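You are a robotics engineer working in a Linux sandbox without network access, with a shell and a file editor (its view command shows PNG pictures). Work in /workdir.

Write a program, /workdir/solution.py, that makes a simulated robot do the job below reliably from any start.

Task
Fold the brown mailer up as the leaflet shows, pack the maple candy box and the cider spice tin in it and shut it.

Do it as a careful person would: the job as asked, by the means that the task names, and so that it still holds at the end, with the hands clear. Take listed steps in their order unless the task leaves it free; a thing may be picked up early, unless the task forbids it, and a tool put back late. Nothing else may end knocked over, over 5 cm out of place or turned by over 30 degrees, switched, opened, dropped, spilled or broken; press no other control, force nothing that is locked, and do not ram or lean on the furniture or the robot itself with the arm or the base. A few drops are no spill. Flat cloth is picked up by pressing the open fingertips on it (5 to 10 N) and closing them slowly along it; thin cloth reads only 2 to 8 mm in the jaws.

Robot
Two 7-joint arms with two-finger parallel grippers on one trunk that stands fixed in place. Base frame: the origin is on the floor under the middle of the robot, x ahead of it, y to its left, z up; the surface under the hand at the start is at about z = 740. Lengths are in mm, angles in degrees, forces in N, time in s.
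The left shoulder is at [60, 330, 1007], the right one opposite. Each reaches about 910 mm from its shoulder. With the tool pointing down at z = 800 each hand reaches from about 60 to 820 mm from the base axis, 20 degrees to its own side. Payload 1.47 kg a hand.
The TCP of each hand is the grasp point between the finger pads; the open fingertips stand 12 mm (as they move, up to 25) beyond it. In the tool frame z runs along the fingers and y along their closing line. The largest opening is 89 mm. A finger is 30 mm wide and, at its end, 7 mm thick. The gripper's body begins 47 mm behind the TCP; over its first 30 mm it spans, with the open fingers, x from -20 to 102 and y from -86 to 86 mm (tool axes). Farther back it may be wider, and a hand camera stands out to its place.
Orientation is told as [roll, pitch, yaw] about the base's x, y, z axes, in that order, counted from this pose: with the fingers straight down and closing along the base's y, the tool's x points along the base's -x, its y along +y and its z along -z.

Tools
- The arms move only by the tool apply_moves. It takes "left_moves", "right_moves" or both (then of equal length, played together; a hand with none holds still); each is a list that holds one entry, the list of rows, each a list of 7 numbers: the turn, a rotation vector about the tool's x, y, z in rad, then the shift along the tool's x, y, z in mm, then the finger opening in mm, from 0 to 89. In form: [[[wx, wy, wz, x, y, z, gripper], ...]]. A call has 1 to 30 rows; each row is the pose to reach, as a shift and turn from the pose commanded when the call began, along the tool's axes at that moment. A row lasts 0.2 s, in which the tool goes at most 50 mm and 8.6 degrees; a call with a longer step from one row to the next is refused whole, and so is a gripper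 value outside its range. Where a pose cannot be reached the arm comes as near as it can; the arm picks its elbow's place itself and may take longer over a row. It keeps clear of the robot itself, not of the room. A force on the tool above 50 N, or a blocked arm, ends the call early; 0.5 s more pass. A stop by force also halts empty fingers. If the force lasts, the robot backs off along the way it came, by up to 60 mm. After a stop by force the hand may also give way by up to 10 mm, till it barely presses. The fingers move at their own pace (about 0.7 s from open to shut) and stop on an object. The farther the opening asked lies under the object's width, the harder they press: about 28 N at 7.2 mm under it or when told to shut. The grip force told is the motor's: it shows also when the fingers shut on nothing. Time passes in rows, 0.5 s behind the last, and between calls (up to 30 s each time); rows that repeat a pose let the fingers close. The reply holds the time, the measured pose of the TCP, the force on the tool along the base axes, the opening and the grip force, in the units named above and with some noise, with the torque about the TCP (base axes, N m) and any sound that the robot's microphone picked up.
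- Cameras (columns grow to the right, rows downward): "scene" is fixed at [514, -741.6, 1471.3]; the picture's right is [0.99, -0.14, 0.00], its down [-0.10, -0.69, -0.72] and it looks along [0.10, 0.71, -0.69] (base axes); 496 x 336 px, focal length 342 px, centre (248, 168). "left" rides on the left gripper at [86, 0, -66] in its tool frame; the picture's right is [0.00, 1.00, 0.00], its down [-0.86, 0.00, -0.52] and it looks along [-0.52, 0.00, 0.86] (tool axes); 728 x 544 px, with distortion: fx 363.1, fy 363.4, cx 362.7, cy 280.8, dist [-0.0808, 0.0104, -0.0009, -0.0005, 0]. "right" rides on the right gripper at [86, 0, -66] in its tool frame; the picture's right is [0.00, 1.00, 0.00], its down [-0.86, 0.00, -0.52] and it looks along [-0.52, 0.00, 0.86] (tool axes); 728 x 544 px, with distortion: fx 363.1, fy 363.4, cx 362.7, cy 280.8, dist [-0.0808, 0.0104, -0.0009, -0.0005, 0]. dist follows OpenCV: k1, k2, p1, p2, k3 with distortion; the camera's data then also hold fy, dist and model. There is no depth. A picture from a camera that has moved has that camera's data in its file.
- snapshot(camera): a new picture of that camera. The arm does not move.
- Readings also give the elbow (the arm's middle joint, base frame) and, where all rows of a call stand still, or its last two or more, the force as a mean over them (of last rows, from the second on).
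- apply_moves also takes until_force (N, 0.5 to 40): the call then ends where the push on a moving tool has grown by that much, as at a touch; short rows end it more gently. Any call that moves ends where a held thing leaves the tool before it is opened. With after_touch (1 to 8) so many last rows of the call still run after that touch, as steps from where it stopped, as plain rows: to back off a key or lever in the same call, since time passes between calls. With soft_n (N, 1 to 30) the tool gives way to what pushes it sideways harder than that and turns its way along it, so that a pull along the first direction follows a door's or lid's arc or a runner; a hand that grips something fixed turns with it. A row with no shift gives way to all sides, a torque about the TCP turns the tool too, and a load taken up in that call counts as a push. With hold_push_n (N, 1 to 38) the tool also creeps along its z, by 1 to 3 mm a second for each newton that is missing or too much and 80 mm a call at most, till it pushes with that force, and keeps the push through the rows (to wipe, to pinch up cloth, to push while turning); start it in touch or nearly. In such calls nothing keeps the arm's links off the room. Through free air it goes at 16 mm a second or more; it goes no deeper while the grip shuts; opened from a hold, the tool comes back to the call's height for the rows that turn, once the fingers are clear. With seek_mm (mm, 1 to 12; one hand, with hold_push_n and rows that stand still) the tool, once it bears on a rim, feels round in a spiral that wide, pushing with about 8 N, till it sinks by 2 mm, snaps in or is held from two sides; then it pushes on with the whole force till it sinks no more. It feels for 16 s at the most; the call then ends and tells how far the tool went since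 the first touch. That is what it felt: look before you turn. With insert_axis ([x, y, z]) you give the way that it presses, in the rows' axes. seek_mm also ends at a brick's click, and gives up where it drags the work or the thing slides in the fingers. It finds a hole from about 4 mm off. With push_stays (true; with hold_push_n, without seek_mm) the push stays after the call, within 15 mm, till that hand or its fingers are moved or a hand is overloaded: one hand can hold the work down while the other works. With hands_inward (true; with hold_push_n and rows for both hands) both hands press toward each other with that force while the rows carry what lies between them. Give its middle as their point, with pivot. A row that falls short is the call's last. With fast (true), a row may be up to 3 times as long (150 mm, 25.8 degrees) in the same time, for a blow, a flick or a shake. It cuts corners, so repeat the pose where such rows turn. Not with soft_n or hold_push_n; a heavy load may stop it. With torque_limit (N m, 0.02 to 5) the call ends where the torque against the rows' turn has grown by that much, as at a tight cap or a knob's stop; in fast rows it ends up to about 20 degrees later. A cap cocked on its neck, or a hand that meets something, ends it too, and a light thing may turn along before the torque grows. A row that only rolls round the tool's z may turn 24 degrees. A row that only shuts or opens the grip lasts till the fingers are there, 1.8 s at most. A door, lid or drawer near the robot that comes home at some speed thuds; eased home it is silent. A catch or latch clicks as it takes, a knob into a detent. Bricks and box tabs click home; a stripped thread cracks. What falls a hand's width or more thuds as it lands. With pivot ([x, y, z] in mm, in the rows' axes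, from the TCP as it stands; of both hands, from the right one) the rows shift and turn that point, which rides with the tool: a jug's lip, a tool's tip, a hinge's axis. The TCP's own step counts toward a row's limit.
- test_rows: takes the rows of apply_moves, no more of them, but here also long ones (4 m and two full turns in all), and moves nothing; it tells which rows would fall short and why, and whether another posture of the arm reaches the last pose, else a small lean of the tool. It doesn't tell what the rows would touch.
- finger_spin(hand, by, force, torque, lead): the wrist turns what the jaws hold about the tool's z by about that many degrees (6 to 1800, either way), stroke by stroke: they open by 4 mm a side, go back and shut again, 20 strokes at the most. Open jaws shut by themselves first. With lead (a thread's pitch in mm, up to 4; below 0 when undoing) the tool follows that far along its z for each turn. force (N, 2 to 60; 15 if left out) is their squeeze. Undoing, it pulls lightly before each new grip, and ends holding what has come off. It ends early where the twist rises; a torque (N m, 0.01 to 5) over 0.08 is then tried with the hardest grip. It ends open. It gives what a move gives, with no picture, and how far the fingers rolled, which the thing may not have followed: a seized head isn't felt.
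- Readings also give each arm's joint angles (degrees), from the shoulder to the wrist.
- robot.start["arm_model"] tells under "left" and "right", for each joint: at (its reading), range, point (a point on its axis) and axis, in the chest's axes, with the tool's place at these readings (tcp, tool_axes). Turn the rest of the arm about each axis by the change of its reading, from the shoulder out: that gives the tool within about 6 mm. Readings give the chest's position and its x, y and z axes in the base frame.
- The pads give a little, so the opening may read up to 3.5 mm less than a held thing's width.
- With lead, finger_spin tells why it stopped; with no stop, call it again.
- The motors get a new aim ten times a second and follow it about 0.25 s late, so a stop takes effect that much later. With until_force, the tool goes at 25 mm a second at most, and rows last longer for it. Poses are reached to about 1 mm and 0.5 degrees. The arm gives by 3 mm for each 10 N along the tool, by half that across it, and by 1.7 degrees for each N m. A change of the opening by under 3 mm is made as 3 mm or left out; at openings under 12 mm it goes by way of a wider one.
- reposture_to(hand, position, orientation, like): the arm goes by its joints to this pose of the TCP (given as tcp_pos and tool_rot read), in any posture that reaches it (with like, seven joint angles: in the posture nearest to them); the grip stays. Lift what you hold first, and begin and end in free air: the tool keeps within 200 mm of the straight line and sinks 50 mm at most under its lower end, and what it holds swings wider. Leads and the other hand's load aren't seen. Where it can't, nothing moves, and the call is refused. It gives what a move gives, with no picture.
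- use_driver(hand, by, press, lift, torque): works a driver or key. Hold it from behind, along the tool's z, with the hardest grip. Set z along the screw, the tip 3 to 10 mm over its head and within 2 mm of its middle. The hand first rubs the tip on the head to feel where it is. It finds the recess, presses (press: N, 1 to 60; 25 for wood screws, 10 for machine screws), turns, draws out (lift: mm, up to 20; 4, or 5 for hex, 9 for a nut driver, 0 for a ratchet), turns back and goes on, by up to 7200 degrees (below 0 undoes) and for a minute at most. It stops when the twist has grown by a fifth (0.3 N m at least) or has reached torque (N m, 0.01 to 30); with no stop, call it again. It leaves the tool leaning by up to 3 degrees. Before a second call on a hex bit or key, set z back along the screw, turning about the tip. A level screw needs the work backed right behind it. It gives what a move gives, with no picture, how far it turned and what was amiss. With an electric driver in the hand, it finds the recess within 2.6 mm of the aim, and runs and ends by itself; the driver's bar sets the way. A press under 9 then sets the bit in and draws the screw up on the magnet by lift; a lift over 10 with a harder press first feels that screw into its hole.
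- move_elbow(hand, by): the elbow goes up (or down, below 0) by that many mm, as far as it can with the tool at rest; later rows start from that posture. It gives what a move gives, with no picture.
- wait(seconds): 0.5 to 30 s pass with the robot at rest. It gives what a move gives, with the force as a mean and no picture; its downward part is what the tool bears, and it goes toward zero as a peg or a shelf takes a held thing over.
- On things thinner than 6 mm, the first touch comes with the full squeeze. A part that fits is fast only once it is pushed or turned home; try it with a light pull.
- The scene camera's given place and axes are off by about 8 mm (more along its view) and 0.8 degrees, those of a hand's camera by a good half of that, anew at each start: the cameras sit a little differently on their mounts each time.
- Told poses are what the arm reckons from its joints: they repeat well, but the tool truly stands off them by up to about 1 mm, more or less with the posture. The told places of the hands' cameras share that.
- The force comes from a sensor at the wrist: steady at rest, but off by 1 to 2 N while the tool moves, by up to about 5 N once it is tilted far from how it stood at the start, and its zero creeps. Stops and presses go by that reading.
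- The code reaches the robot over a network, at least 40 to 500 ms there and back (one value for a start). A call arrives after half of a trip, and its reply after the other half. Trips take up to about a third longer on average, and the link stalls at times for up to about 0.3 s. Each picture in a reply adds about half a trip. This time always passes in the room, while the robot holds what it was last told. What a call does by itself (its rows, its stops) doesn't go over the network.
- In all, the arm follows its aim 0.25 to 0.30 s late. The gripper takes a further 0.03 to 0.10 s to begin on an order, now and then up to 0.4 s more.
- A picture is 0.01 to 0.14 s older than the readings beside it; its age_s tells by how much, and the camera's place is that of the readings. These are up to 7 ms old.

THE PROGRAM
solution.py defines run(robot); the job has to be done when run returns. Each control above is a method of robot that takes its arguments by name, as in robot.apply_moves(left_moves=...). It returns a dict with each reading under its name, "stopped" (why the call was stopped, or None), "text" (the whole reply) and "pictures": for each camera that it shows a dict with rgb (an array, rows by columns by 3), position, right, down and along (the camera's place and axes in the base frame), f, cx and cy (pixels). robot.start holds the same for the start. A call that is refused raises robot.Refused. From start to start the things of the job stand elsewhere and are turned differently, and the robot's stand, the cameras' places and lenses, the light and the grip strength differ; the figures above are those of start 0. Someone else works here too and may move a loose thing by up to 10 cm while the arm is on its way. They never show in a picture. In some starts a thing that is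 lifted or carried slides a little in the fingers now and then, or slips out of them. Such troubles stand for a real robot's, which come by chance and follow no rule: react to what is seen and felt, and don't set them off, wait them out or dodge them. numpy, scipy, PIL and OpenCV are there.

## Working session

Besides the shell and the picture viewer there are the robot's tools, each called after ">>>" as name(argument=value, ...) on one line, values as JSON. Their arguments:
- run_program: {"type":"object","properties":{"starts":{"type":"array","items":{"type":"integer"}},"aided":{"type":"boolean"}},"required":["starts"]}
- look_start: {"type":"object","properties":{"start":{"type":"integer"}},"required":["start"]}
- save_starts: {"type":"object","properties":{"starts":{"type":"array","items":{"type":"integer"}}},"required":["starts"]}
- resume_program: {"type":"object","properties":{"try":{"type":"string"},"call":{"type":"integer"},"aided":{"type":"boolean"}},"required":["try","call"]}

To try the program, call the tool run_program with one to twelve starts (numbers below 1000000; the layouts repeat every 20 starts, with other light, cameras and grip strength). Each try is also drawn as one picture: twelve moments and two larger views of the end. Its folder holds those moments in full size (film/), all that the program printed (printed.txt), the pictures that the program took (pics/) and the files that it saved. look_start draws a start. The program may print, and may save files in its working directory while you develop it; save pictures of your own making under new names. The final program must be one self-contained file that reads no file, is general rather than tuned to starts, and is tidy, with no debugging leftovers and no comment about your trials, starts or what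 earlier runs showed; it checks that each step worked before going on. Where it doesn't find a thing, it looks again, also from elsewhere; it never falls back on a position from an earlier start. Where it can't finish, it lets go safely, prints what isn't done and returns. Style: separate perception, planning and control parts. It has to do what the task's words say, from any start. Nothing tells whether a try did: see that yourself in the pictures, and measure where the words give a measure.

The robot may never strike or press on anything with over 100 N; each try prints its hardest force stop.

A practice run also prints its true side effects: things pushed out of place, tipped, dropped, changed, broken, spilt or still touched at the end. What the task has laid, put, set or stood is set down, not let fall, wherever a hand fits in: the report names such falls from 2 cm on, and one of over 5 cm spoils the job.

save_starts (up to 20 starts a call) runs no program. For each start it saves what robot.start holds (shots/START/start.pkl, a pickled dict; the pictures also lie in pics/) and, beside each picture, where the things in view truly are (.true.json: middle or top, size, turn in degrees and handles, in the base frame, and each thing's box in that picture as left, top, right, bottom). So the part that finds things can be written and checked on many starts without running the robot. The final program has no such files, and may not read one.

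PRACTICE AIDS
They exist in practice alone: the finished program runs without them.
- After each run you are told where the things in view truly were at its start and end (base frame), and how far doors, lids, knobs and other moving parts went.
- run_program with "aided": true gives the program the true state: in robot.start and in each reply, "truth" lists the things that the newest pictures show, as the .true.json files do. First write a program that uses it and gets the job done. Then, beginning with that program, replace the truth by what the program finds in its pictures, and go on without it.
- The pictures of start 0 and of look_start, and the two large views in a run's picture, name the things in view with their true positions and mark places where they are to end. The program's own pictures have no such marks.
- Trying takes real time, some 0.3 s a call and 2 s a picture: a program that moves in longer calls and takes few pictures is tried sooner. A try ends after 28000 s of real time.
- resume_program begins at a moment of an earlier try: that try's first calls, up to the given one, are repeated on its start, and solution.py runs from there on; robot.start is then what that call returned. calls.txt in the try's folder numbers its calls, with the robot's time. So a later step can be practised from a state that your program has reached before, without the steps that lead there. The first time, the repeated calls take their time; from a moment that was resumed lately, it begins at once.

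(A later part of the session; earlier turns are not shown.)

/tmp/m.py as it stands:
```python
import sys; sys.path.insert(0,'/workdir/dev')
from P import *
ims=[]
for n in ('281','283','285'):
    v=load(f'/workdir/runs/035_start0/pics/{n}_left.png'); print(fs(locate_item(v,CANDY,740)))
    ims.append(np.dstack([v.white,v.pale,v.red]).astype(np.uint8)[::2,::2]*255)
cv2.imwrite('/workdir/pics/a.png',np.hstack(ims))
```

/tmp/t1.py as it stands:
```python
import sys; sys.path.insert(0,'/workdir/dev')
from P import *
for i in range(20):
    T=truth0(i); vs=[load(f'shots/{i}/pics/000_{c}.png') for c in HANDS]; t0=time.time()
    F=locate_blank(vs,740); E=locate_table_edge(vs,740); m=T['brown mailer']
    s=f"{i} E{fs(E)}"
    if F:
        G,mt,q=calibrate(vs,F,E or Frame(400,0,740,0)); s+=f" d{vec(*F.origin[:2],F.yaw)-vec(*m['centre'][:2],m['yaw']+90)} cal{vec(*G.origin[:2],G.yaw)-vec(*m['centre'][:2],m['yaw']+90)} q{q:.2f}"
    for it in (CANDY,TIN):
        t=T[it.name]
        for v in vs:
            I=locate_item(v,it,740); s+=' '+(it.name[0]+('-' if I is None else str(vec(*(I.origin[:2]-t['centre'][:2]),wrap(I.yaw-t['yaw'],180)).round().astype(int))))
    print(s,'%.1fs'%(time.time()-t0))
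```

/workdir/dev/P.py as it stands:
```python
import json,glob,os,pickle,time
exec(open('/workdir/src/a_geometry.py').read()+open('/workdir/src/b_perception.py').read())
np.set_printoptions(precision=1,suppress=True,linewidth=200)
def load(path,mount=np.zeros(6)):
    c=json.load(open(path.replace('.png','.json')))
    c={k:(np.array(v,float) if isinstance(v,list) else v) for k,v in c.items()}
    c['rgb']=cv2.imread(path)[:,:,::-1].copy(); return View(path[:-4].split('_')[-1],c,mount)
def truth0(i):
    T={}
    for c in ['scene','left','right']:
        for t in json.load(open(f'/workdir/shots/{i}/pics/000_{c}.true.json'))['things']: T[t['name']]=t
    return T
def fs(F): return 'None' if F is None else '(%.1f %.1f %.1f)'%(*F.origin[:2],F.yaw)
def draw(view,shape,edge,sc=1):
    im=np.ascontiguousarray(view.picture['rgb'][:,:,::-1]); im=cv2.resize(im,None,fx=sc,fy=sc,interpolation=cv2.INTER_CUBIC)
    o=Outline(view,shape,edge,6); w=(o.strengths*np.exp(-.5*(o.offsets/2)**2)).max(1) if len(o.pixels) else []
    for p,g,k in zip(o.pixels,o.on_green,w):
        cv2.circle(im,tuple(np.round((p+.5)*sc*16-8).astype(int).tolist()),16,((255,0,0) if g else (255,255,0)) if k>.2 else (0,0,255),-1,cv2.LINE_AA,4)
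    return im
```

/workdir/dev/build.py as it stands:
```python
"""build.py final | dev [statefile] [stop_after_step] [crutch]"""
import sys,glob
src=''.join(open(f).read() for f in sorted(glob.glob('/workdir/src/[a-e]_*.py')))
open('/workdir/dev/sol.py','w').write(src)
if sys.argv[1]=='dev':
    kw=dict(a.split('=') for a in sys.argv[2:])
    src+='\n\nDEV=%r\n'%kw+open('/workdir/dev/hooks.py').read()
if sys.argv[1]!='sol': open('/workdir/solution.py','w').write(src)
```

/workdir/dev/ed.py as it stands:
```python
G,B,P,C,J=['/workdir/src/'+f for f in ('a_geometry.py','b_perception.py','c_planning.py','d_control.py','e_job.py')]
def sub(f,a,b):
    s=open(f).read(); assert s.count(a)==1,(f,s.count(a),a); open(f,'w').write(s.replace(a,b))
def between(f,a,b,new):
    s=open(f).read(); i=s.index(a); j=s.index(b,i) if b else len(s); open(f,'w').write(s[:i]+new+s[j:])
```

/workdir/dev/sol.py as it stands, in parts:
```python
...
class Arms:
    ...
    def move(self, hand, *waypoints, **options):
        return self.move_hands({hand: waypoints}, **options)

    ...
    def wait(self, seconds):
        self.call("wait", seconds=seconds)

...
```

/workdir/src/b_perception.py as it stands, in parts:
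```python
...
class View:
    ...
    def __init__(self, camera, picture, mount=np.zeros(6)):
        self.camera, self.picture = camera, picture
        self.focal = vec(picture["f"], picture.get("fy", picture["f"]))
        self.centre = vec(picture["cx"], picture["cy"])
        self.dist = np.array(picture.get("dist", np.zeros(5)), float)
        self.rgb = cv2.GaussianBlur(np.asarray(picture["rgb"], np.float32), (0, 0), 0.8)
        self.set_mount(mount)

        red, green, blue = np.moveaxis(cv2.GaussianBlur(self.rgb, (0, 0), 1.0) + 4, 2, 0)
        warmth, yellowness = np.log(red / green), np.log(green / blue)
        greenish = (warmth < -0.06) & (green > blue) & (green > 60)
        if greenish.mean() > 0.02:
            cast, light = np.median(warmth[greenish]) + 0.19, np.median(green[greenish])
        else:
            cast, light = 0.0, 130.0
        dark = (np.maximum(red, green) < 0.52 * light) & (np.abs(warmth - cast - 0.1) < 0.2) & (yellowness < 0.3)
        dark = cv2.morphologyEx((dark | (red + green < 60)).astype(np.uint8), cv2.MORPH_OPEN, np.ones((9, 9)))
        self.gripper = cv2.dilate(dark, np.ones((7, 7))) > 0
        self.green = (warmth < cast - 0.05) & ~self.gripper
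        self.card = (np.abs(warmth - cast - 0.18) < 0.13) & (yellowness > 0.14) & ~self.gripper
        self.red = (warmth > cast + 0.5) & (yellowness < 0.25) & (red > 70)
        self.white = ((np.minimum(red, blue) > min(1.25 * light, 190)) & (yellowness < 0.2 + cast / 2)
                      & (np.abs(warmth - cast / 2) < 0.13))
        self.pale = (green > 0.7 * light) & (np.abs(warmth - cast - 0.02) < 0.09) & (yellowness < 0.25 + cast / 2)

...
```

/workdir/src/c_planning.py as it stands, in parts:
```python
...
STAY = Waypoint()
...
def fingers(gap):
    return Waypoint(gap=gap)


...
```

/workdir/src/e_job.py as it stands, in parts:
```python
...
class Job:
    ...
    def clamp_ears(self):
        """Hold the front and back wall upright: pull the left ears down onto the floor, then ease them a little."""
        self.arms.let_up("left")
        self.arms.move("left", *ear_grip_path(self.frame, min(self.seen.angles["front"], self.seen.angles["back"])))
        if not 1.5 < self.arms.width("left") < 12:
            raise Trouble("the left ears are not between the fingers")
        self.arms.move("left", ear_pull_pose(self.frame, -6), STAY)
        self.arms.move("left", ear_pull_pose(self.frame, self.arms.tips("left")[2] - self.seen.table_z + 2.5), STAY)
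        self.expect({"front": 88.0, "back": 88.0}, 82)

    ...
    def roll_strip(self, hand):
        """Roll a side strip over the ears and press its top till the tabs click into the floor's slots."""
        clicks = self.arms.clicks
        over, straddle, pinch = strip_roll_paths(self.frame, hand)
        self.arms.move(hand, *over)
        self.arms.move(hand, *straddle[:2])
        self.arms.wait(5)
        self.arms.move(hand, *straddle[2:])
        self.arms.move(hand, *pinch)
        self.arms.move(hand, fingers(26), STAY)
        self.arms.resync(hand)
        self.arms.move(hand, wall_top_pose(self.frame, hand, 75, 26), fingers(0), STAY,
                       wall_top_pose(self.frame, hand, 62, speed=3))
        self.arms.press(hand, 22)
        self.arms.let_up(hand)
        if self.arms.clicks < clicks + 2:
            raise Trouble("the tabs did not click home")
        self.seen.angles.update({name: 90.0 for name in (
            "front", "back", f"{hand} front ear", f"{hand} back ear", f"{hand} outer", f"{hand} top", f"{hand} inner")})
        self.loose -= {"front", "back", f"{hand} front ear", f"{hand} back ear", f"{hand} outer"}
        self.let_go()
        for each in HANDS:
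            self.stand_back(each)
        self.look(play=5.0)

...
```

```bash
cd /workdir; cat > /tmp/e.py <<'E'
import sys; sys.path.insert(0,'/workdir/dev')
from ed import *
sub(B,"self.red = (warmth > cast + 0.5) & (yellowness < 0.25) & (red > 70)","self.red = (warmth > cast + 0.5) & (yellowness < 0.42 * warmth) & (red > 70)")
E
python3 /tmp/e.py; python3 /tmp/m.py; python3 /tmp/t1.py | cut -c1-170; sed -n 1,100p runs/035_start0/log.txt | cut -c1-175
```

```text
(568.1 287.0 -34.9)
(568.3 287.0 -34.7)
(568.2 286.6 -35.1)
0 E(445.0 0.0 -0.7) d[ 4. -7. -1.] cal[ 1.3 -5.7 -0.6] q0.98 m[ 5 -8 -1] m- c[-2 -4  0] c[-2 -5  0] 0.4s
1 E(437.4 0.0 -0.6) d[-1.  1. -1.] cal[-4.2 -0.  -0.8] q0.99 m[-2 -2 -1] m- c[-6  0 -1] c[-5  0  0] 0.4s
2 E(389.5 0.0 -0.1) d[ 1.  2. -1.] cal[-2.7  0.5 -0.2] q0.97 m[-4 -2  0] m- c- c[-3  2  0] 0.4s
3 E(386.5 0.0 -0.3) d[ 0. -4.  0.] cal[-0.4  0.3  0.5] q0.99 m[-3 -2  0] m- c- c[1 2 0] 0.4s
4 E(441.7 0.0 -0.3) d[ 0. -4.  0.] cal[-3.4 -4.7 -0.1] q0.98 m- m- c- c[-5 -3 -1] 0.4s
5 E(438.6 0.0 0.5) d[1. 1. 1.] cal[-3.4  0.4  0.3] q0.98 m[-4  0  0] m- c- c[-4  2  0] 0.4s
6 E(439.4 0.0 0.0) d[-2.  0.  0.] cal[-0.7  2.5  0.7] q0.98 m[-2  1  0] m- c- c[0 5 0] 0.4s
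7 E(391.2 0.0 -0.4) d[-1. -5. -1.] cal[ 0.7 -1.3 -0.1] q0.97 m[ 0 -2  0] m- c- c[1 1 1] 0.4s
8 E(390.8 0.0 -0.0) d[-2. -1.  0.] cal[2.4 1.7 0.4] q0.98 m[3 0 0] m- c- c[2 4 1] 0.4s
9 E(445.0 0.0 -0.1) d[ 6. -7.  0.] cal[ 1.8 -2.6 -0.3] q0.99 m[ 4 -4 -1] m- c- c[-1 -1  0] 0.4s
10 E(438.4 0.0 0.6) d[-4.  2.  0.] cal[-3.4  1.6 -0.2] q0.98 m[-5  0  0] m- c- c[-1  2  0] 0.4s
11 E(389.6 0.0 0.1) d[-5. -2.  1.] cal[ 1.4 -1.8  0.6] q0.99 m[ 0 -4  0] m- c- c[ 2 -1  0] 0.4s
12 E(395.6 0.0 0.8) d[2. 3. 0.] cal[3.4 3.7 0.3] q0.99 m[3 3 0] m- c- c[4 6 1] 0.4s
13 E(392.1 0.0 1.1) d[4. 1. 1.] cal[-1.7  1.3  0.4] q0.98 m[-5  1  1] m[-4  0  1] c- c[1 3 1] 0.4s
14 E(446.0 0.0 0.4) d[1. 0. 0.] cal[ 5.3  0.2 -0.3] q0.98 m[ 4 -1  0] m- c- c[ 7 -5 -1] 0.4s
15 E(437.7 0.0 0.6) d[-2. -6.  1.] cal[-4.7 -2.2  0.1] q0.98 m[-8 -6  0] m- c- c[-2 -1  1] 0.4s
16 E(443.2 0.0 0.1) d[-1. -1. -1.] cal[ 3.  -1.8  0.5] q0.99 m[ 1 -5  0] m- c[ 3 -1 -1] c[0 0 1] 0.4s
17 E(443.4 0.0 -0.7) d[3. 4. 1.] cal[-10.3  -0.2   0.3] q0.97 m[ 9  1 -1] m- c- c[-8  1  1] 0.4s
18 E(439.9 0.0 -0.4) d[2. 3. 0.] cal[-4.7  3.4 -0.1] q0.98 m[-6  3  0] m- c- c[-5  5  0] 0.4s
19 E(390.7 0.0 -0.7) d[-7.  3.  1.] cal[-1.2  0.7  0.3] q0.99 m[-2 -2  0] m- c- c[-2  3 -1] 0.4s
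== 5 fold in the right ears
61 apply r[ 18.3 -47.5  10.4] F[-0.5  0.1  0.1] w0.0  FW72 BW62 LFE91 LBE90 RFE-1
62 apply r[ 17.6 -47.4 129.2] F[-0.3  0.3 -0.7] w0.0  FW72 BW62 LFE91 LBE90 RFE-1
63 repos r[  -9.9 -155.1  199.9] F[-0.2  0.3  0.2] w0.0  LFE91 LBE90 RFE-1
64 apply l[ -9.6 155.6 199.3] F[-0.2 -0.2  0.2] w0.0  LFE91 LBE90 RFE-1
65 apply l[ 2.7 47.9  4.9] F[-1.9  0.6  7.3] w0.0  FW72 BW62 LFE91 LBE90
66 apply l[ 2.7 47.9  4.7] F[-0.8  1.6 25.1] w0.0  FW72 BW62 LFE91 LBE90 RFE-1
  68 fit q0.77 [468.4 -11.4  -4. ] e[ 0.4 -0.4 -0.5]
69 repos r[  20.2 -174.3  254.9] F[-0.1  0.3  0.4] w0.0  FW72 BW62 LFE91 LBE90 RFE-1
70 apply r[-39.8 -90.6 245.1] F[-0.3  0.2  0.1] w0.0  FW72 BW74 LID1 LFE91 LBE90 RFE-1
71 repos r[  -9.6 -155.6  199.8] F[-0.3  0.3  0.1] w0.0  FW72 BW74 LID1 LFE91 LBE90
  73 fit q0.75 [468.3 -11.4  -3.9] e[ 0.3 -0.4 -0.4] BW76/74
74 repos r[  92.7 -193.   158.3] F[-0.3  0.4  0.5] w0.0  FW72 BW74 LID1 LFE91 LBE90
75 apply r[ 36.2 -68.   33.3] F[-0.9 -0.7  0.4] w0.0  FW72 BW64 LFE91 LBE90 RFE-1 RBE153
76 wait l[ 3.4 49.5  4.8] F[ 0.2 -0.4 23.7] w0.0 r[ 36.6 -68.2  33.5] F[-1.1  0.   0.6] w0.0  FW72 BW62 LFE91 LBE90 RFE-1 RBE152
77 apply r[   0.2 -180.4   47.2] F[-0.4  0.3  0.2] w0.0  FW72 BW62 LFE91 LBE90 RFE-1 RBE90
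78 apply r[-38.3 -67.9  33.5] F[ 0.5 -0.6  0.2] w0.0  FW68 BW62 LFE91 LBE90 RFE168 RBE90
79 wait l[ 4.  50.4  4.9] F[ 1.5  1.1 23.5] w0.0 r[-38.1 -68.   33.6] F[ 0.1 -0.2  0.6] w0.0  FW68 BW62 LFE91 LBE90 RFE167 RBE90
80 apply r[  -0.2 -180.8   46.7] F[-0.3  0.   0. ] w0.0  FW68 BW62 LFE91 LBE90 RFE99 RBE90
81 apply r[  -0.2 -180.9  130.6] F[-0.5  0.2  0.2] w0.0  FW68 BW62 LFE91 LBE90 RFE99
82 repos r[ -10.2 -154.8  200.2] F[-0.2  0.3  0.1] w0.0  FW68 BW62 LFE91 LBE90 RFE99 RBE90
  84 fit q0.82 [470.1 -10.7  -2.5] e[ 0.  -0.8 -0.3] BW66/62 RFE98/99 RBE91/90
== 6 lock the right wall
85 repos r[  20.1 -175.2  255.3] F[0.  0.2 0.1] w0.0  FW68 BW62 LFE91 LBE90 RFE99 RBE90
86 apply r[-75.8 -75.2 187.5] F[-0.2  0.2  0.1] w0.0  FW68 BW74 LID1 LFE91 LBE90 RFE99 RBE90
87 apply r[-98.8 -61.1  42.1] F[-0.1  0.2  0. ] w0.0  FW81 BW74 LID1 LFE91 LBE90 RFE99 RBE90
88 apply r[-98.6 -62.  129.6] F[ 0.1 -0.1 -0.2] w0.0  FW81 BW74 LID1 LFE91 LBE90 RFE99 RBE90
89 repos r[ -10.2 -155.6  200.6] F[-0.3 -0.2 -0.5] w0.0  FW81 BW74 LID1 LFE91 LBE90 RFE99 RBE90
  91 fit q0.79 [470.6 -10.7  -2.5] e[ 0.6 -0.7 -0.3] BW76/74 FW80/81
92 repos r[ -36.7 -243.4  110.8] F[-0.3  0.   0. ] w0.0  FW81 BW74 LID1 LFE91 LBE90 RFE99 RBE90
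93 apply r[ -11.7 -158.3   89.6] F[-0.2 -0.6  0.2] w0.0  FW81 BW74 LFE91 LBE90 RFE99 RBE90 RO59 RT7 RI6
94 apply r[  -3.3 -237.5   60.5] F[-0.4  0.2  0.1] w0.0  FW81 BW74 LID1 LFE91 LBE90 RFE99 RO44 RT1 RI1
95 apply r[  -3.7 -237.5  130.9] F[-0.5  0.   0. ] w0.0  FW81 BW74 LID1 LFE91 LBE90 RFE99 RBE90 RI1
96 repos r[  -9.7 -154.7  200. ] F[-0.6  0.4  0.2] w0.0  FW81 BW74 LID1 LFE91 LBE90 RFE99 RBE90
  98 fit q0.76 [470.5 -10.8  -2.5] e[ 0.5 -0.8 -0.6] RO45
99 apply l[-0.2 50.3 10.2] F[ 0.2 -0.6 -0.4] w0.0  FW81 BW74 LID1 LFE91 LBE90 RFE99 RBE90
100 apply l[ 0.4 95.3 22.6] F[0.1 0.1 0. ] w3.2  FW80 BW74 LID1 LFE90 LBE90 RT1 RI1
101 apply l[ 1.6 94.5  5.9] F[-6.6  3.8 21.3] w3.2  FW93 BW91 LFE90 LBE90 RI1
102 apply l[-0.  94.7  8.6] F[ 0.4 -0.7 -0.1] w2.8  FW92 BW91 LFE90 LBE90 RI1
  104 fit q0.75 [468.3 -10.6  -2.6] e[ 0.4 -0.1 -0.1] BW91/91 FW94/92
105 repos r[  -3.7 -240.7  121.6] F[-0.1 -0.1  0.2] w0.0  FW92 BW91 LFE90 LBE90 RT1 RI1
106 apply r[  -4.5 -204.6   30.9] F[-0.3  0.1  0.1] w0.0  FW92 BW91 LFE90 LBE90 RFE99 RO44 RT1 RI1
107 apply r[ -6.8 -50.3  68.6] F[-0.2 -1.   2.2] w0.0  FW92 LFE91 LBE91 RFE99 RBE90 RO90 RT69 RI19
108 apply r[ -4.8 -82.8  56.8] F[-0.4 -0.1  1.2] w64.4  LFE90 LBE90 RFE99 RBE90 RO85 RT85 RI20
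109 wait l[ 2.  95.3  8.5] F[ 0.6 -0.1 -0.2] w3.2 r[ -4.8 -82.5  57.1] F[-0.2  0.2  1.2] w64.4  LFE90 LBE90 RFE99 RBE90 RO85 RT86 RI18
110 apply r[ -5.2 -81.7  19.9] F[0.1 0.9 1.5] w38.0  FW91 LFE90 LBE90 RFE95 RBE90 RO90 RT98 RI47
111 apply r[ -4.3 -94.2   9.5] F[-0.5 -0.9  3.4] w9.2  LFE91 LBE91 RFE90 RBE90 RO90 RT70 RI110
112 apply r[ -5.7 -95.1   8.3] F[0.  0.3 0.1] w26.4  LFE90 LBE90 RFE90 RBE90 RO90 RT78 RI101
113 apply r[ -3.4 -93.8  64.4] F[-1.6 -0.3  5.9] w0.0 ['heard: click, click'] LFE90 LBE90 RFE90 RBE90 RO90 RT81 RI98
114 apply r[ -3.6 -94.   63.6] F[ 1.3  0.8 18.5] w0.0  LFE90 LBE90 RFE90 RBE90 RO90 RT88 RI91
115 apply r[ -5.  -95.5  72.4] F[-0.3  0.2  0. ] w0.0  LFE90 LBE90 RFE90 RBE90 RO90 RT89 RI91
116 apply l[ 1.9 94.9  8.6] F[ 0.3 -0.5  0.1] w14.8  LFE90 LBE90 RFE90 RBE90 RO90 RT89 RI91
117 apply l[  2.1  95.2 130.5] F[ 0.1 -1.   0. ] w14.8  FW91 LFE90 LBE90 RFE90 RBE90 RO90 RT89 RI91
118 apply r[ -5.8 -95.7 130. ] F[-0.1  0.1  0. ] w0.0  LFE90 LBE90 RFE90 RBE90 RO90 RT89 RI91
119 repos l[ -9.7 155.1 199. ] F[ 0.  -0.5 -0.1] w14.8  FW91 BW90 LFE90 RFE90 RBE90 RO90 RT89 RI91
120 apply l[ -9.8 155.6 199.9] F[ 0.4 -0.7  0.2] w0.0  FW91 BW90 LFE90 RFE90 RBE90 RO90 RT89 RI91
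121 repos r[ -10.1 -154.9  200.3] F[-0.1  0.1  0.2] w0.0  LFE90 LBE90 RFE90 RBE90 RO90 RT89 RI91
  123 fit q0.88 [468.1 -10.8  -2.6] e[ 0.4 -0.7 -0.6]
== 7 lock the left wall
124 apply l[ -9.7 155.6 199.9] F[ 0.5 -0.6  0.1] w0.0  LFE90 LBE90 RFE90 RBE90 RO90 RT89 RI91
125 apply r[ -10.  -154.9  199.6] F[-0.1  0.2  0. ] w0.0  LFE90 LBE90 RFE90 RBE90 RO90 RT89 RI91
126 apply r[ -4.4 -95.2  29.6] F[-0.3  0.1  0.1] w9.6  FW91 BW90 LFE90 RFE90 RBE90 RO90 RT89 RI91
127 apply r[  3.5 -94.9 110. ] F[-0.2 -0.2  0. ] w29.6  FW91 BW90 LFE90 RFE90 RBE90 RO90 RT88 RI91
128 apply l[ -9.9 155.3 200. ] F[ 0.3 -0.6 -0.1] w0.0  FW91 BW90 LFE90 RFE90 RBE90 RO90 RT88 RI91
129 apply r[ -5.2 -95.2 130.4] F[-0.1 -0.1  0.2] w29.6  FW91 BW90 LFE90 RFE90 RBE90 RO90 RT88 RI91
130 repos r[ -10.1 -155.4  201.1] F[-0.3 -0.1  0.5] w29.6  LFE90 LBE90 RFE90 RBE90 RO90 RT88 RI91
131 apply r[ -10.4 -155.5  200.2] F[-0.3  0.2  0.1] w0.0  LFE90 LBE90 RFE90 RBE90 RO90 RT88 RI91
  133 fit q0.88 [470.  -10.8   0.7] e[ 0.3 -0.8 -0.3]
134 apply l[-10.3 155.  200.4] F[ 0.2 -0.5 -0.5] w0.0  LFE90 LBE90 RFE90 RBE90 RO90 RT88 RI91
135 apply r[ -10.6 -154.2  199. ] F[-0.1 -0.1  0. ] w0.0  LFE90 LBE90 RFE90 RBE90 RO90 RT88 RI91
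136 apply r[ -0.6 -47.9   4.4] F[-3.2 -2.1  9.9] w0.0  FW91 BW90 LFE90 LBE90 RFE90 RBE90 RO90 RT88 RI91
137 apply r[ -0.5 -47.8   4.5] F[ 0.5 -0.1 23.6] w0.0  FW91 BW90 LFE90 LBE90 RFE90 RBE90 RO90 RT88 RI91
  139 fit q0.81 [469.9  -9.3   0.7] e[-0.   0.7 -0.1]
140 repos l[-40.  243.7 111. ] F[-0.4 -0.1  0. ] w0.0  FW91 BW90 LFE90 LBE90 RFE90 RBE90 RO90 RT88 RI91
141 apply l[-12.2 157.6  90.2] F[0.  0.1 0. ] w0.0  FW91 BW90 LFE90 LO59 LT7 LI6 RFE90 RBE90 RO90 RT88 RI91
142 apply l[-7.9 51.8 68.4] F[0.7 1.1 1.7] w0.0  FW91 BW90 LFE90 LBE90 LO90 LT74 LI12 RFE90 RBE90 RO90 RT88 RI91
143 apply l[-4.7 82.6 59.2] F[-0.1 -0.9  4.6] w65.6  FW91 BW90 LFE90 LBE90 LO75 LT85 LI25 RFE90 RBE90 RO90 RT89 RI91
144 wait l[-4.7 83.  58.6] F[ 0.  -0.7  3.7] w65.2 r[ -0.2 -49.2   4.5] F[-0.6 -0.5 25.2] w0.0  FW91 BW90 LFE90 LBE90 LO75 LT84 LI27 RFE90 RBE90 RO90 RT89 RI91
145 apply l[-5.2 81.6 20. ] F[ 0.7 -0.9  1.1] w37.2  FW91 BW90 LFE90 LBE90 LO88 LT91 LI58 RFE90 RBE90 RO90 RT89 RI91
146 apply l[-4.4 94.4  9.3] F[ 1.1 -3.9  1.7] w9.2  FW91 BW90 LFE90 LBE90 LO90 LT73 LI107 RFE90 RBE90 RO90 RT89 RI91
147 apply l[-5.  94.7  7.9] F[ 0.1 -0.6  0.1] w26.4  FW91 BW90 LFE90 LBE90 LO90 LT76 LI104 RFE90 RBE90 RO90 RT89 RI91
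148 apply l[-4.1 94.4 64.7] F[-0.8 -1.1  4.7] w0.0 ['heard: click, click'] FW91 LFE90 LBE90 LO90 LT81 LI98 RFE90 RBE90 RO90 RT89 RI91
149 apply l[-4.1 94.3 64.1] F[ 0.4 -0.9 20.1] w0.0  FW91 LFE90 LBE90 LO90 LT87 LI93 RFE90 RBE90 RO90 RT89 RI91
150 apply l[-5.7 95.5 72. ] F[-0.1 -0.5 -0.2] w0.0  FW91 BW90 LFE90 LO90 LT87 LI92 RFE90 RBE90 RO90 RT89 RI91
151 apply l[ -5.5  96.5 131.2] F[ 0.6 -0.1  0.4] w0.0  FW91 BW90 LT87 RFE90 RBE90 RO90 RT89 RI91
152 apply r[ -2.3 -50.6  11.4] F[-0.2  0.1  0.2] w0.0  FW91 BW90 LT87 RFE90 RBE90 RO90 RT89 RI91
153 apply r[ -2.5 -50.8 130.1] F[-0.3 -0.1 -0.1] w0.0  LFE90 LBE90 LO90 LT87 LI92 RO90 RT89 RI91
154 repos l[-10.  155.2 199.6] F[ 0.1  0.1 -0.1] w0.0  FW91 BW90 LT87 RFE90 RBE90 RO90 RT89 RI91
155 repos r[  -9.7 -155.2  200. ] F[ 0.3  0.  -0.2] w0.0  LFE90 LO90 LT87 LI92 RFE90 RO90 RT89 RI91
  157 fit q0.85 [469.2 -10.6   0.6] e[ 0.2 -0.3 -0.4]
== 8 draw the box onto the table
158 apply l[ -9.9 154.5 200.1] F[ 0.8 -0.5 -0.1] w0.0  LFE90 LO90 LT87 LI92 RFE90 RO90 RT89 RI91
159 apply r[ -10.2 -154.8  199.7] F[-0.2  0.   0.2] w0.0  LFE90 LO90 LT87 LI92 RFE90 RO90 RT89 RI91
160 apply l[-4.6 95.2 30.1] F[ 0.5 -0.3  0.1] w9.6  FW91 BW90 LFE90 LBE90 LO90 LT87 LI93 RT89
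161 apply l[ 60.5  93.9 110.1] F[ 0.   0.  -0.2] w29.6  FW91 BW90 LFE90 LBE90 LO90 LT86 LI93 RT89
162 apply l[ -4.6  94.4 129.6] F[ 0.1 -0.8 -0.3] w29.6  FW91 BW90 LFE90 LBE90 LO90 LT86 LI93 RT89
163 repos l[ -9.7 154.8 200.1] F[ 0.1 -0.1 -0.3] w29.6  LFE90 LBE90 LO90 LT86 LI93 RFE90 RO90 RT89
164 apply l[ -9.6 154.8 200.4] F[ 0.3 -0.2  0.2] w0.0  LFE90 LBE90 LO90 LT86 LI93 RFE90 RO90 RT89
165 repos r[  -9.8 -154.8  199.8] F[-0.2 -0.1  0.2] w0.0  LFE90 LO90 LT86 LI93 RFE90 RO90 RT89 RI91
  167 fit q0.84 [531.8 -11.1  -0.6] e[ 0.1 -0.1 -0.6]
```

```bash
cd /workdir; cat > /tmp/e.py <<'E'
import sys; sys.path.insert(0,'/workdir/dev')
from ed import *
sub(J,"""        self.arms.move(hand, *straddle[:2])
        self.arms.wait(5)
        self.arms.move(hand, *straddle[2:])
        self.arms.move(hand, *pinch)
        self.arms.move(hand, fingers(26), STAY)
""","""        self.arms.move(hand, *straddle)
        self.arms.wait(6)
        self.arms.move(hand, *pinch)
        self.arms.move(hand, fingers(14), STAY, STAY, STAY, fingers(26), STAY)
""")
sub(J,"self.seen.table_z + 2.5), STAY)","self.seen.table_z + 4), STAY)")
E
python3 /tmp/e.py; python3 dev/build.py dev crutch=1 tries=1 quiet=1
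```

```text
(no output)
```

>>> run_program(starts=[0,2,3], aided=true)

```text
start 0: the program ran to its end; ended at 580 s after 269 calls; force stops 0; side effects: none; picture: runs/036_start0/film.png
truly, at the start (base frame, mm): brown mailer middle [600.0, -109.0, 741.0], turned -91.0 degrees; maple candy box middle [568.0, 284.0, 748.0], turned -34.0 degrees; brown mailer inside top [604.0, -109.0, 743.0], turned -91.0 degrees; cider spice tin middle [582.0, -384.0, 748.0], turned -41.0 degrees; brown mailer right front ear middle [516.0, -226.0, 741.0], turned to -0.0 degrees (shut 90.0, open 0.0); brown mailer right inner wall middle [597.0, -302.0, 741.0], turned to 0.0 degrees (shut 90.0, open 0.0); brown mailer right wall top middle [597.0, -270.0, 741.0], turned to 0.0 degrees (shut 90.0, open 0.0); brown mailer right outer wall middle [598.0, -237.0, 741.0], turned to -0.0 degrees (shut 90.0, open 0.0); brown mailer front wall middle [517.0, -108.0, 741.0], turned to 0.0 degrees (shut 90.0, open 0.0); brown mailer right back ear middle [680.0, -229.0, 741.0], turned to 0.0 degrees (shut 90.0, open 0.0); brown mailer back wall middle [684.0, -111.0, 741.0], turned to -0.0 degrees (shut 90.0, open 0.0); brown mailer left front ear middle [520.0, 11.0, 741.0], turned to -0.0 degrees (shut 90.0, open 0.0); brown mailer right lid wing middle [764.0, -221.0, 741.0], turned to 0.0 degrees (shut 90.0, open 0.0); brown mailer left inner wall middle [604.0, 84.0, 741.0], turned to 0.0 degrees (shut 90.0, open 0.0); brown mailer left wall top middle [603.0, 52.0, 741.0], turned to 0.0 degrees (shut 90.0, open 0.0); brown mailer left outer wall middle [603.0, 19.0, 741.0], turned to -0.0 degrees (shut 90.0, open 0.0)
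truly, at the end (base frame, mm): brown mailer middle [527.0, -7.0, 741.0], turned -91.0 degrees; brown mailer left wall top middle [529.0, 88.0, 801.0], turned to 85.4 degrees (shut 90.0, open 0.0); brown mailer right wall top middle [526.0, -102.0, 800.0], turned to 91.0 degrees (shut 90.0, open 0.0); brown mailer left lid wing middle [529.0, 80.0, 777.0], turned to 89.0 degrees (shut 90.0, open 0.0); brown mailer left outer wall middle [529.0, 92.0, 771.0], turned to 89.5 degrees (shut 90.0, open 0.0); brown mailer right lid wing middle [527.0, -91.0, 777.0], turned to 98.1 degrees (shut 90.0, open 0.0); brown mailer left inner wall middle [529.0, 84.0, 772.0], turned to 93.9 degrees (shut 90.0, open 0.0); brown mailer right outer wall middle [526.0, -106.0, 771.0], turned to 89.5 degrees (shut 90.0, open 0.0); brown mailer right inner wall middle [526.0, -98.0, 771.0], turned to 88.3 degrees (shut 90.0, open 0.0); brown mailer left front ear middle [498.0, 89.0, 770.0], turned to 89.5 degrees (shut 90.0, open 0.0); brown mailer right front ear middle [496.0, -102.0, 770.0], turned to 89.5 degrees (shut 90.0, open 0.0); brown mailer lid middle [528.0, -7.0, 798.0], turned to 91.2 degrees (shut 90.0, open 0.0); brown mailer tuck flap middle [476.0, -6.0, 770.0], turned to 88.3 degrees (shut 90.0, open 0.0); brown mailer front wall middle [473.0, -6.0, 771.0], turned to 89.3 degrees (shut 90.0, open 0.0); brown mailer back wall middle [581.0, -8.0, 771.0], turned to 91.1 degrees (shut 90.0, open 0.0)
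truly, parts that move: brown mailer right front ear turns from 90 (shut) to 0 (open) degrees: -0 at the start, -0 to 172 on the way, 89.5 at the end; brown mailer right inner wall turns from 90 (shut) to 0 (open) degrees: 0 at the start, 0 to 109.3 on the way, 88.3 at the end; brown mailer right wall top turns from 90 (shut) to 0 (open) degrees: 0 at the start, 0 to 98.6 on the way, 91 at the end; brown mailer right outer wall turns from 90 (shut) to 0 (open) degrees: -0 at the start, -0 to 90.4 on the way, 89.5 at the end; brown mailer front wall turns from 90 (shut) to 0 (open) degrees: 0 at the start, -1 to 133.7 on the way, 89.3 at the end; brown mailer right back ear turns from 90 (shut) to 0 (open) degrees: 0 at the start, 0 to 154.2 on the way, 89.5 at the end; brown mailer back wall turns from 90 (shut) to 0 (open) degrees: -0 at the start, -0.4 to 129.3 on the way, 91.1 at the end; brown mailer left front ear turns from 90 (shut) to 0 (open) degrees: -0 at the start, -0 to 157.4 on the way, 89.5 at the end
  cal True [ 600.1 -109.9   -1.4] [ 0.1 -0.9 -0.3] edge [442.4   0.   -0.3]
  NOTE 110 ['stopped in row 15 (right hand): the held thing left the tool']
  181 fit q0.76 [531.2  -9.5  -1.4] e[ 1.1 -1.3 -0.5] LW96/89 CRUTCH
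  NOTE 256 ['stopped in row 11 (right hand): the held thing left the tool']
END 269 580.0

start 2: the program ran to its end; ended at 326 s after 130 calls; force stops 0; side effects: none; picture: runs/036_start2/film.png
truly, at the start (base frame, mm): brown mailer middle [551.0, -70.0, 741.0], turned -101.0 degrees; maple candy box middle [539.0, 315.0, 748.0], turned -125.0 degrees; brown mailer inside top [555.0, -71.0, 743.0], turned -101.0 degrees; cider spice tin middle [528.0, -388.0, 748.0], turned -126.0 degrees; brown mailer right inner wall middle [513.0, -260.0, 741.0], turned to 0.0 degrees (shut 90.0, open 0.0); brown mailer right wall top middle [520.0, -228.0, 741.0], turned to 0.0 degrees (shut 90.0, open 0.0); brown mailer right outer wall middle [526.0, -196.0, 741.0], turned to -0.0 degrees (shut 90.0, open 0.0); brown mailer right front ear middle [447.0, -171.0, 741.0], turned to -0.0 degrees (shut 90.0, open 0.0); brown mailer right back ear middle [608.0, -203.0, 741.0], turned to 0.0 degrees (shut 90.0, open 0.0); brown mailer left front ear middle [494.0, 62.0, 741.0], turned to -0.0 degrees (shut 90.0, open 0.0); brown mailer left wall top middle [583.0, 87.0, 741.0], turned to 0.0 degrees (shut 90.0, open 0.0); brown mailer left inner wall middle [589.0, 119.0, 741.0], turned to 0.0 degrees (shut 90.0, open 0.0); brown mailer left outer wall middle [576.0, 55.0, 741.0], turned to -0.0 degrees (shut 90.0, open 0.0); brown mailer front wall middle [470.0, -54.0, 741.0], turned to 0.0 degrees (shut 90.0, open 0.0); brown mailer right lid wing middle [693.0, -209.0, 741.0], turned to 0.0 degrees (shut 90.0, open 0.0); brown mailer back wall middle [633.0, -87.0, 741.0], turned to -0.0 degrees (shut 90.0, open 0.0)
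truly, at the end (base frame, mm): brown mailer middle [421.0, -9.0, 741.0], turned -90.0 degrees; maple candy box middle [539.0, 315.0, 748.0], turned -125.0 degrees; brown mailer inside top [425.0, -9.0, 743.0], turned -90.0 degrees; cider spice tin middle [528.0, -388.0, 748.0], turned -126.0 degrees; brown mailer right lid wing middle [488.0, -108.0, 854.0], turned to 56.8 degrees (shut 90.0, open 0.0); brown mailer right inner wall middle [421.0, -119.0, 805.0], turned to 70.3 degrees (shut 90.0, open 0.0); brown mailer left lid wing middle [506.0, 100.0, 849.0], turned to -0.1 degrees (shut 90.0, open 0.0); brown mailer right wall top middle [421.0, -146.0, 790.0], turned to 36.5 degrees (shut 90.0, open 0.0); brown mailer right front ear middle [384.0, -103.0, 774.0], turned to 90.0 degrees (shut 90.0, open 0.0); brown mailer left back ear middle [460.0, 86.0, 775.0], turned to 89.9 degrees (shut 90.0, open 0.0); brown mailer left front ear middle [385.0, 86.0, 774.0], turned to 89.8 degrees (shut 90.0, open 0.0); brown mailer right outer wall middle [421.0, -126.0, 764.0], turned to 49.5 degrees (shut 90.0, open 0.0); brown mailer lid middle [506.0, -9.0, 849.0], turned to -1.3 degrees (shut 90.0, open 0.0); brown mailer tuck flap middle [528.0, -9.0, 924.0], turned to 1.0 degrees (shut 90.0, open 0.0); brown mailer left outer wall middle [422.0, 119.0, 742.0], turned to 0.3 degrees (shut 90.0, open 0.0); brown mailer left wall top middle [422.0, 152.0, 742.0], turned to 0.5 degrees (shut 90.0, open 0.0)
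truly, parts that move: brown mailer right inner wall turns from 90 (shut) to 0 (open) degrees: 0 at the start, 0 to 123.5 on the way, 70.3 at the end; brown mailer right wall top turns from 90 (shut) to 0 (open) degrees: 0 at the start, 0 to 66.7 on the way, 36.5 at the end; brown mailer right outer wall turns from 90 (shut) to 0 (open) degrees: -0 at the start, -0 to 90.8 on the way, 49.5 at the end; brown mailer right front ear turns from 90 (shut) to 0 (open) degrees: -0 at the start, -0 to 169.3 on the way, 90 at the end; brown mailer right back ear turns from 90 (shut) to 0 (open) degrees: 0 at the start, 0 to 151.6 on the way, 88.4 at the end; brown mailer left front ear turns from 90 (shut) to 0 (open) degrees: -0 at the start, -0 to 157.2 on the way, 89.8 at the end; brown mailer left wall top turns from 90 (shut) to 0 (open) degrees: 0 at the start, 0 to 0.5 on the way, 0.5 at the end; brown mailer left inner wall turns from 90 (shut) to 0 (open) degrees: 0 at the start, 0 to 0.3 on the way, 0.3 at the end
  cal True [550.2 -70.4 -11.4] [-1. -0. -0.] edge [391.5   0.   -0.1]
Trying to lock the right wall: the tabs did not click home.
FAILED at 6 lock the right wall 127

start 3: the program ran to its end; ended at 505 s after 246 calls; force stops 0; side effects: none; picture: runs/036_start3/film.png
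truly, at the start (base frame, mm): brown mailer middle [528.0, -148.0, 741.0], turned -96.0 degrees; maple candy box middle [554.0, 262.0, 748.0], turned -92.0 degrees; brown mailer inside top [532.0, -148.0, 743.0], turned -96.0 degrees; cider spice tin middle [552.0, -414.0, 748.0], turned -131.0 degrees; brown mailer right front ear middle [434.0, -257.0, 741.0], turned to -0.0 degrees (shut 90.0, open 0.0); brown mailer right outer wall middle [515.0, -275.0, 741.0], turned to -0.0 degrees (shut 90.0, open 0.0); brown mailer right wall top middle [512.0, -308.0, 741.0], turned to 0.0 degrees (shut 90.0, open 0.0); brown mailer right inner wall middle [508.0, -340.0, 741.0], turned to 0.0 degrees (shut 90.0, open 0.0); brown mailer right back ear middle [598.0, -274.0, 741.0], turned to 0.0 degrees (shut 90.0, open 0.0); brown mailer front wall middle [445.0, -139.0, 741.0], turned to 0.0 degrees (shut 90.0, open 0.0); brown mailer back wall middle [611.0, -156.0, 741.0], turned to -0.0 degrees (shut 90.0, open 0.0); brown mailer right lid wing middle [682.0, -273.0, 741.0], turned to 0.0 degrees (shut 90.0, open 0.0); brown mailer left front ear middle [459.0, -21.0, 741.0], turned to -0.0 degrees (shut 90.0, open 0.0); brown mailer lid middle [693.0, -164.0, 741.0], turned to -0.0 degrees (shut 90.0, open 0.0); brown mailer left outer wall middle [541.0, -20.0, 741.0], turned to -0.0 degrees (shut 90.0, open 0.0); brown mailer left inner wall middle [548.0, 45.0, 741.0], turned to 0.0 degrees (shut 90.0, open 0.0)
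truly, at the end (base frame, mm): brown mailer middle [482.0, -13.0, 741.0], turned -92.0 degrees; maple candy box middle [534.0, 229.0, 748.0], turned -95.0 degrees; brown mailer inside top [486.0, -13.0, 743.0], turned -92.0 degrees; cider spice tin middle [552.0, -444.0, 748.0], turned -131.0 degrees; brown mailer right lid wing middle [564.0, -100.0, 849.0], turned to 97.2 degrees (shut 90.0, open 0.0); brown mailer right wall top middle [479.0, -108.0, 800.0], turned to 92.4 degrees (shut 90.0, open 0.0); brown mailer right outer wall middle [479.0, -112.0, 771.0], turned to 89.5 degrees (shut 90.0, open 0.0); brown mailer right inner wall middle [479.0, -105.0, 771.0], turned to 86.9 degrees (shut 90.0, open 0.0); brown mailer right front ear middle [449.0, -107.0, 769.0], turned to 89.5 degrees (shut 90.0, open 0.0); brown mailer tuck flap middle [616.0, -17.0, 887.0], turned to 63.7 degrees (shut 90.0, open 0.0); brown mailer lid middle [578.0, -16.0, 831.0], turned to -54.7 degrees (shut 90.0, open 0.0); brown mailer front wall middle [428.0, -12.0, 771.0], turned to 90.5 degrees (shut 90.0, open 0.0); brown mailer back wall middle [536.0, -15.0, 771.0], turned to 90.5 degrees (shut 90.0, open 0.0); brown mailer left lid wing middle [568.0, 70.0, 849.0], turned to 92.4 degrees (shut 90.0, open 0.0); brown mailer left wall top middle [485.0, 82.0, 801.0], turned to 89.6 degrees (shut 90.0, open 0.0); brown mailer left inner wall middle [485.0, 78.0, 772.0], turned to 89.7 degrees (shut 90.0, open 0.0)
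truly, parts that move: brown mailer right front ear turns from 90 (shut) to 0 (open) degrees: -0 at the start, -0 to 167.1 on the way, 89.5 at the end; brown mailer right outer wall turns from 90 (shut) to 0 (open) degrees: -0 at the start, -0 to 90.3 on the way, 89.5 at the end; brown mailer right wall top turns from 90 (shut) to 0 (open) degrees: 0 at the start, 0 to 98.5 on the way, 92.4 at the end; brown mailer right inner wall turns from 90 (shut) to 0 (open) degrees: 0 at the start, 0 to 110.2 on the way, 86.9 at the end; brown mailer right back ear turns from 90 (shut) to 0 (open) degrees: 0 at the start, 0 to 152.3 on the way, 89.5 at the end; brown mailer front wall turns from 90 (shut) to 0 (open) degrees: 0 at the start, -1 to 132.6 on the way, 90.5 at the end; brown mailer back wall turns from 90 (shut) to 0 (open) degrees: -0 at the start, -0.3 to 130.2 on the way, 90.5 at the end; brown mailer right lid wing turns from 90 (shut) to 0 (open) degrees: 0 at the start, -1.4 to 163.2 on the way, 97.2 at the end
  cal True [ 527.1 -147.7   -6.3] [-1.1 -0.1 -0.4] edge [392.2   0.   -0.4]
  121 fit q0.78 [417.8 -12.6  -1.3] e[-0.2 -0.9 -0.2] LBE96/90 FW92/92 BW90/92 CRUTCH
  225 maple None
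  229 maple None
  236 maple None
  243 maple None
Trying to pack the maple candy box: the maple candy box did not come between the fingers.
FAILED at 12 pack the maple candy box 246
```

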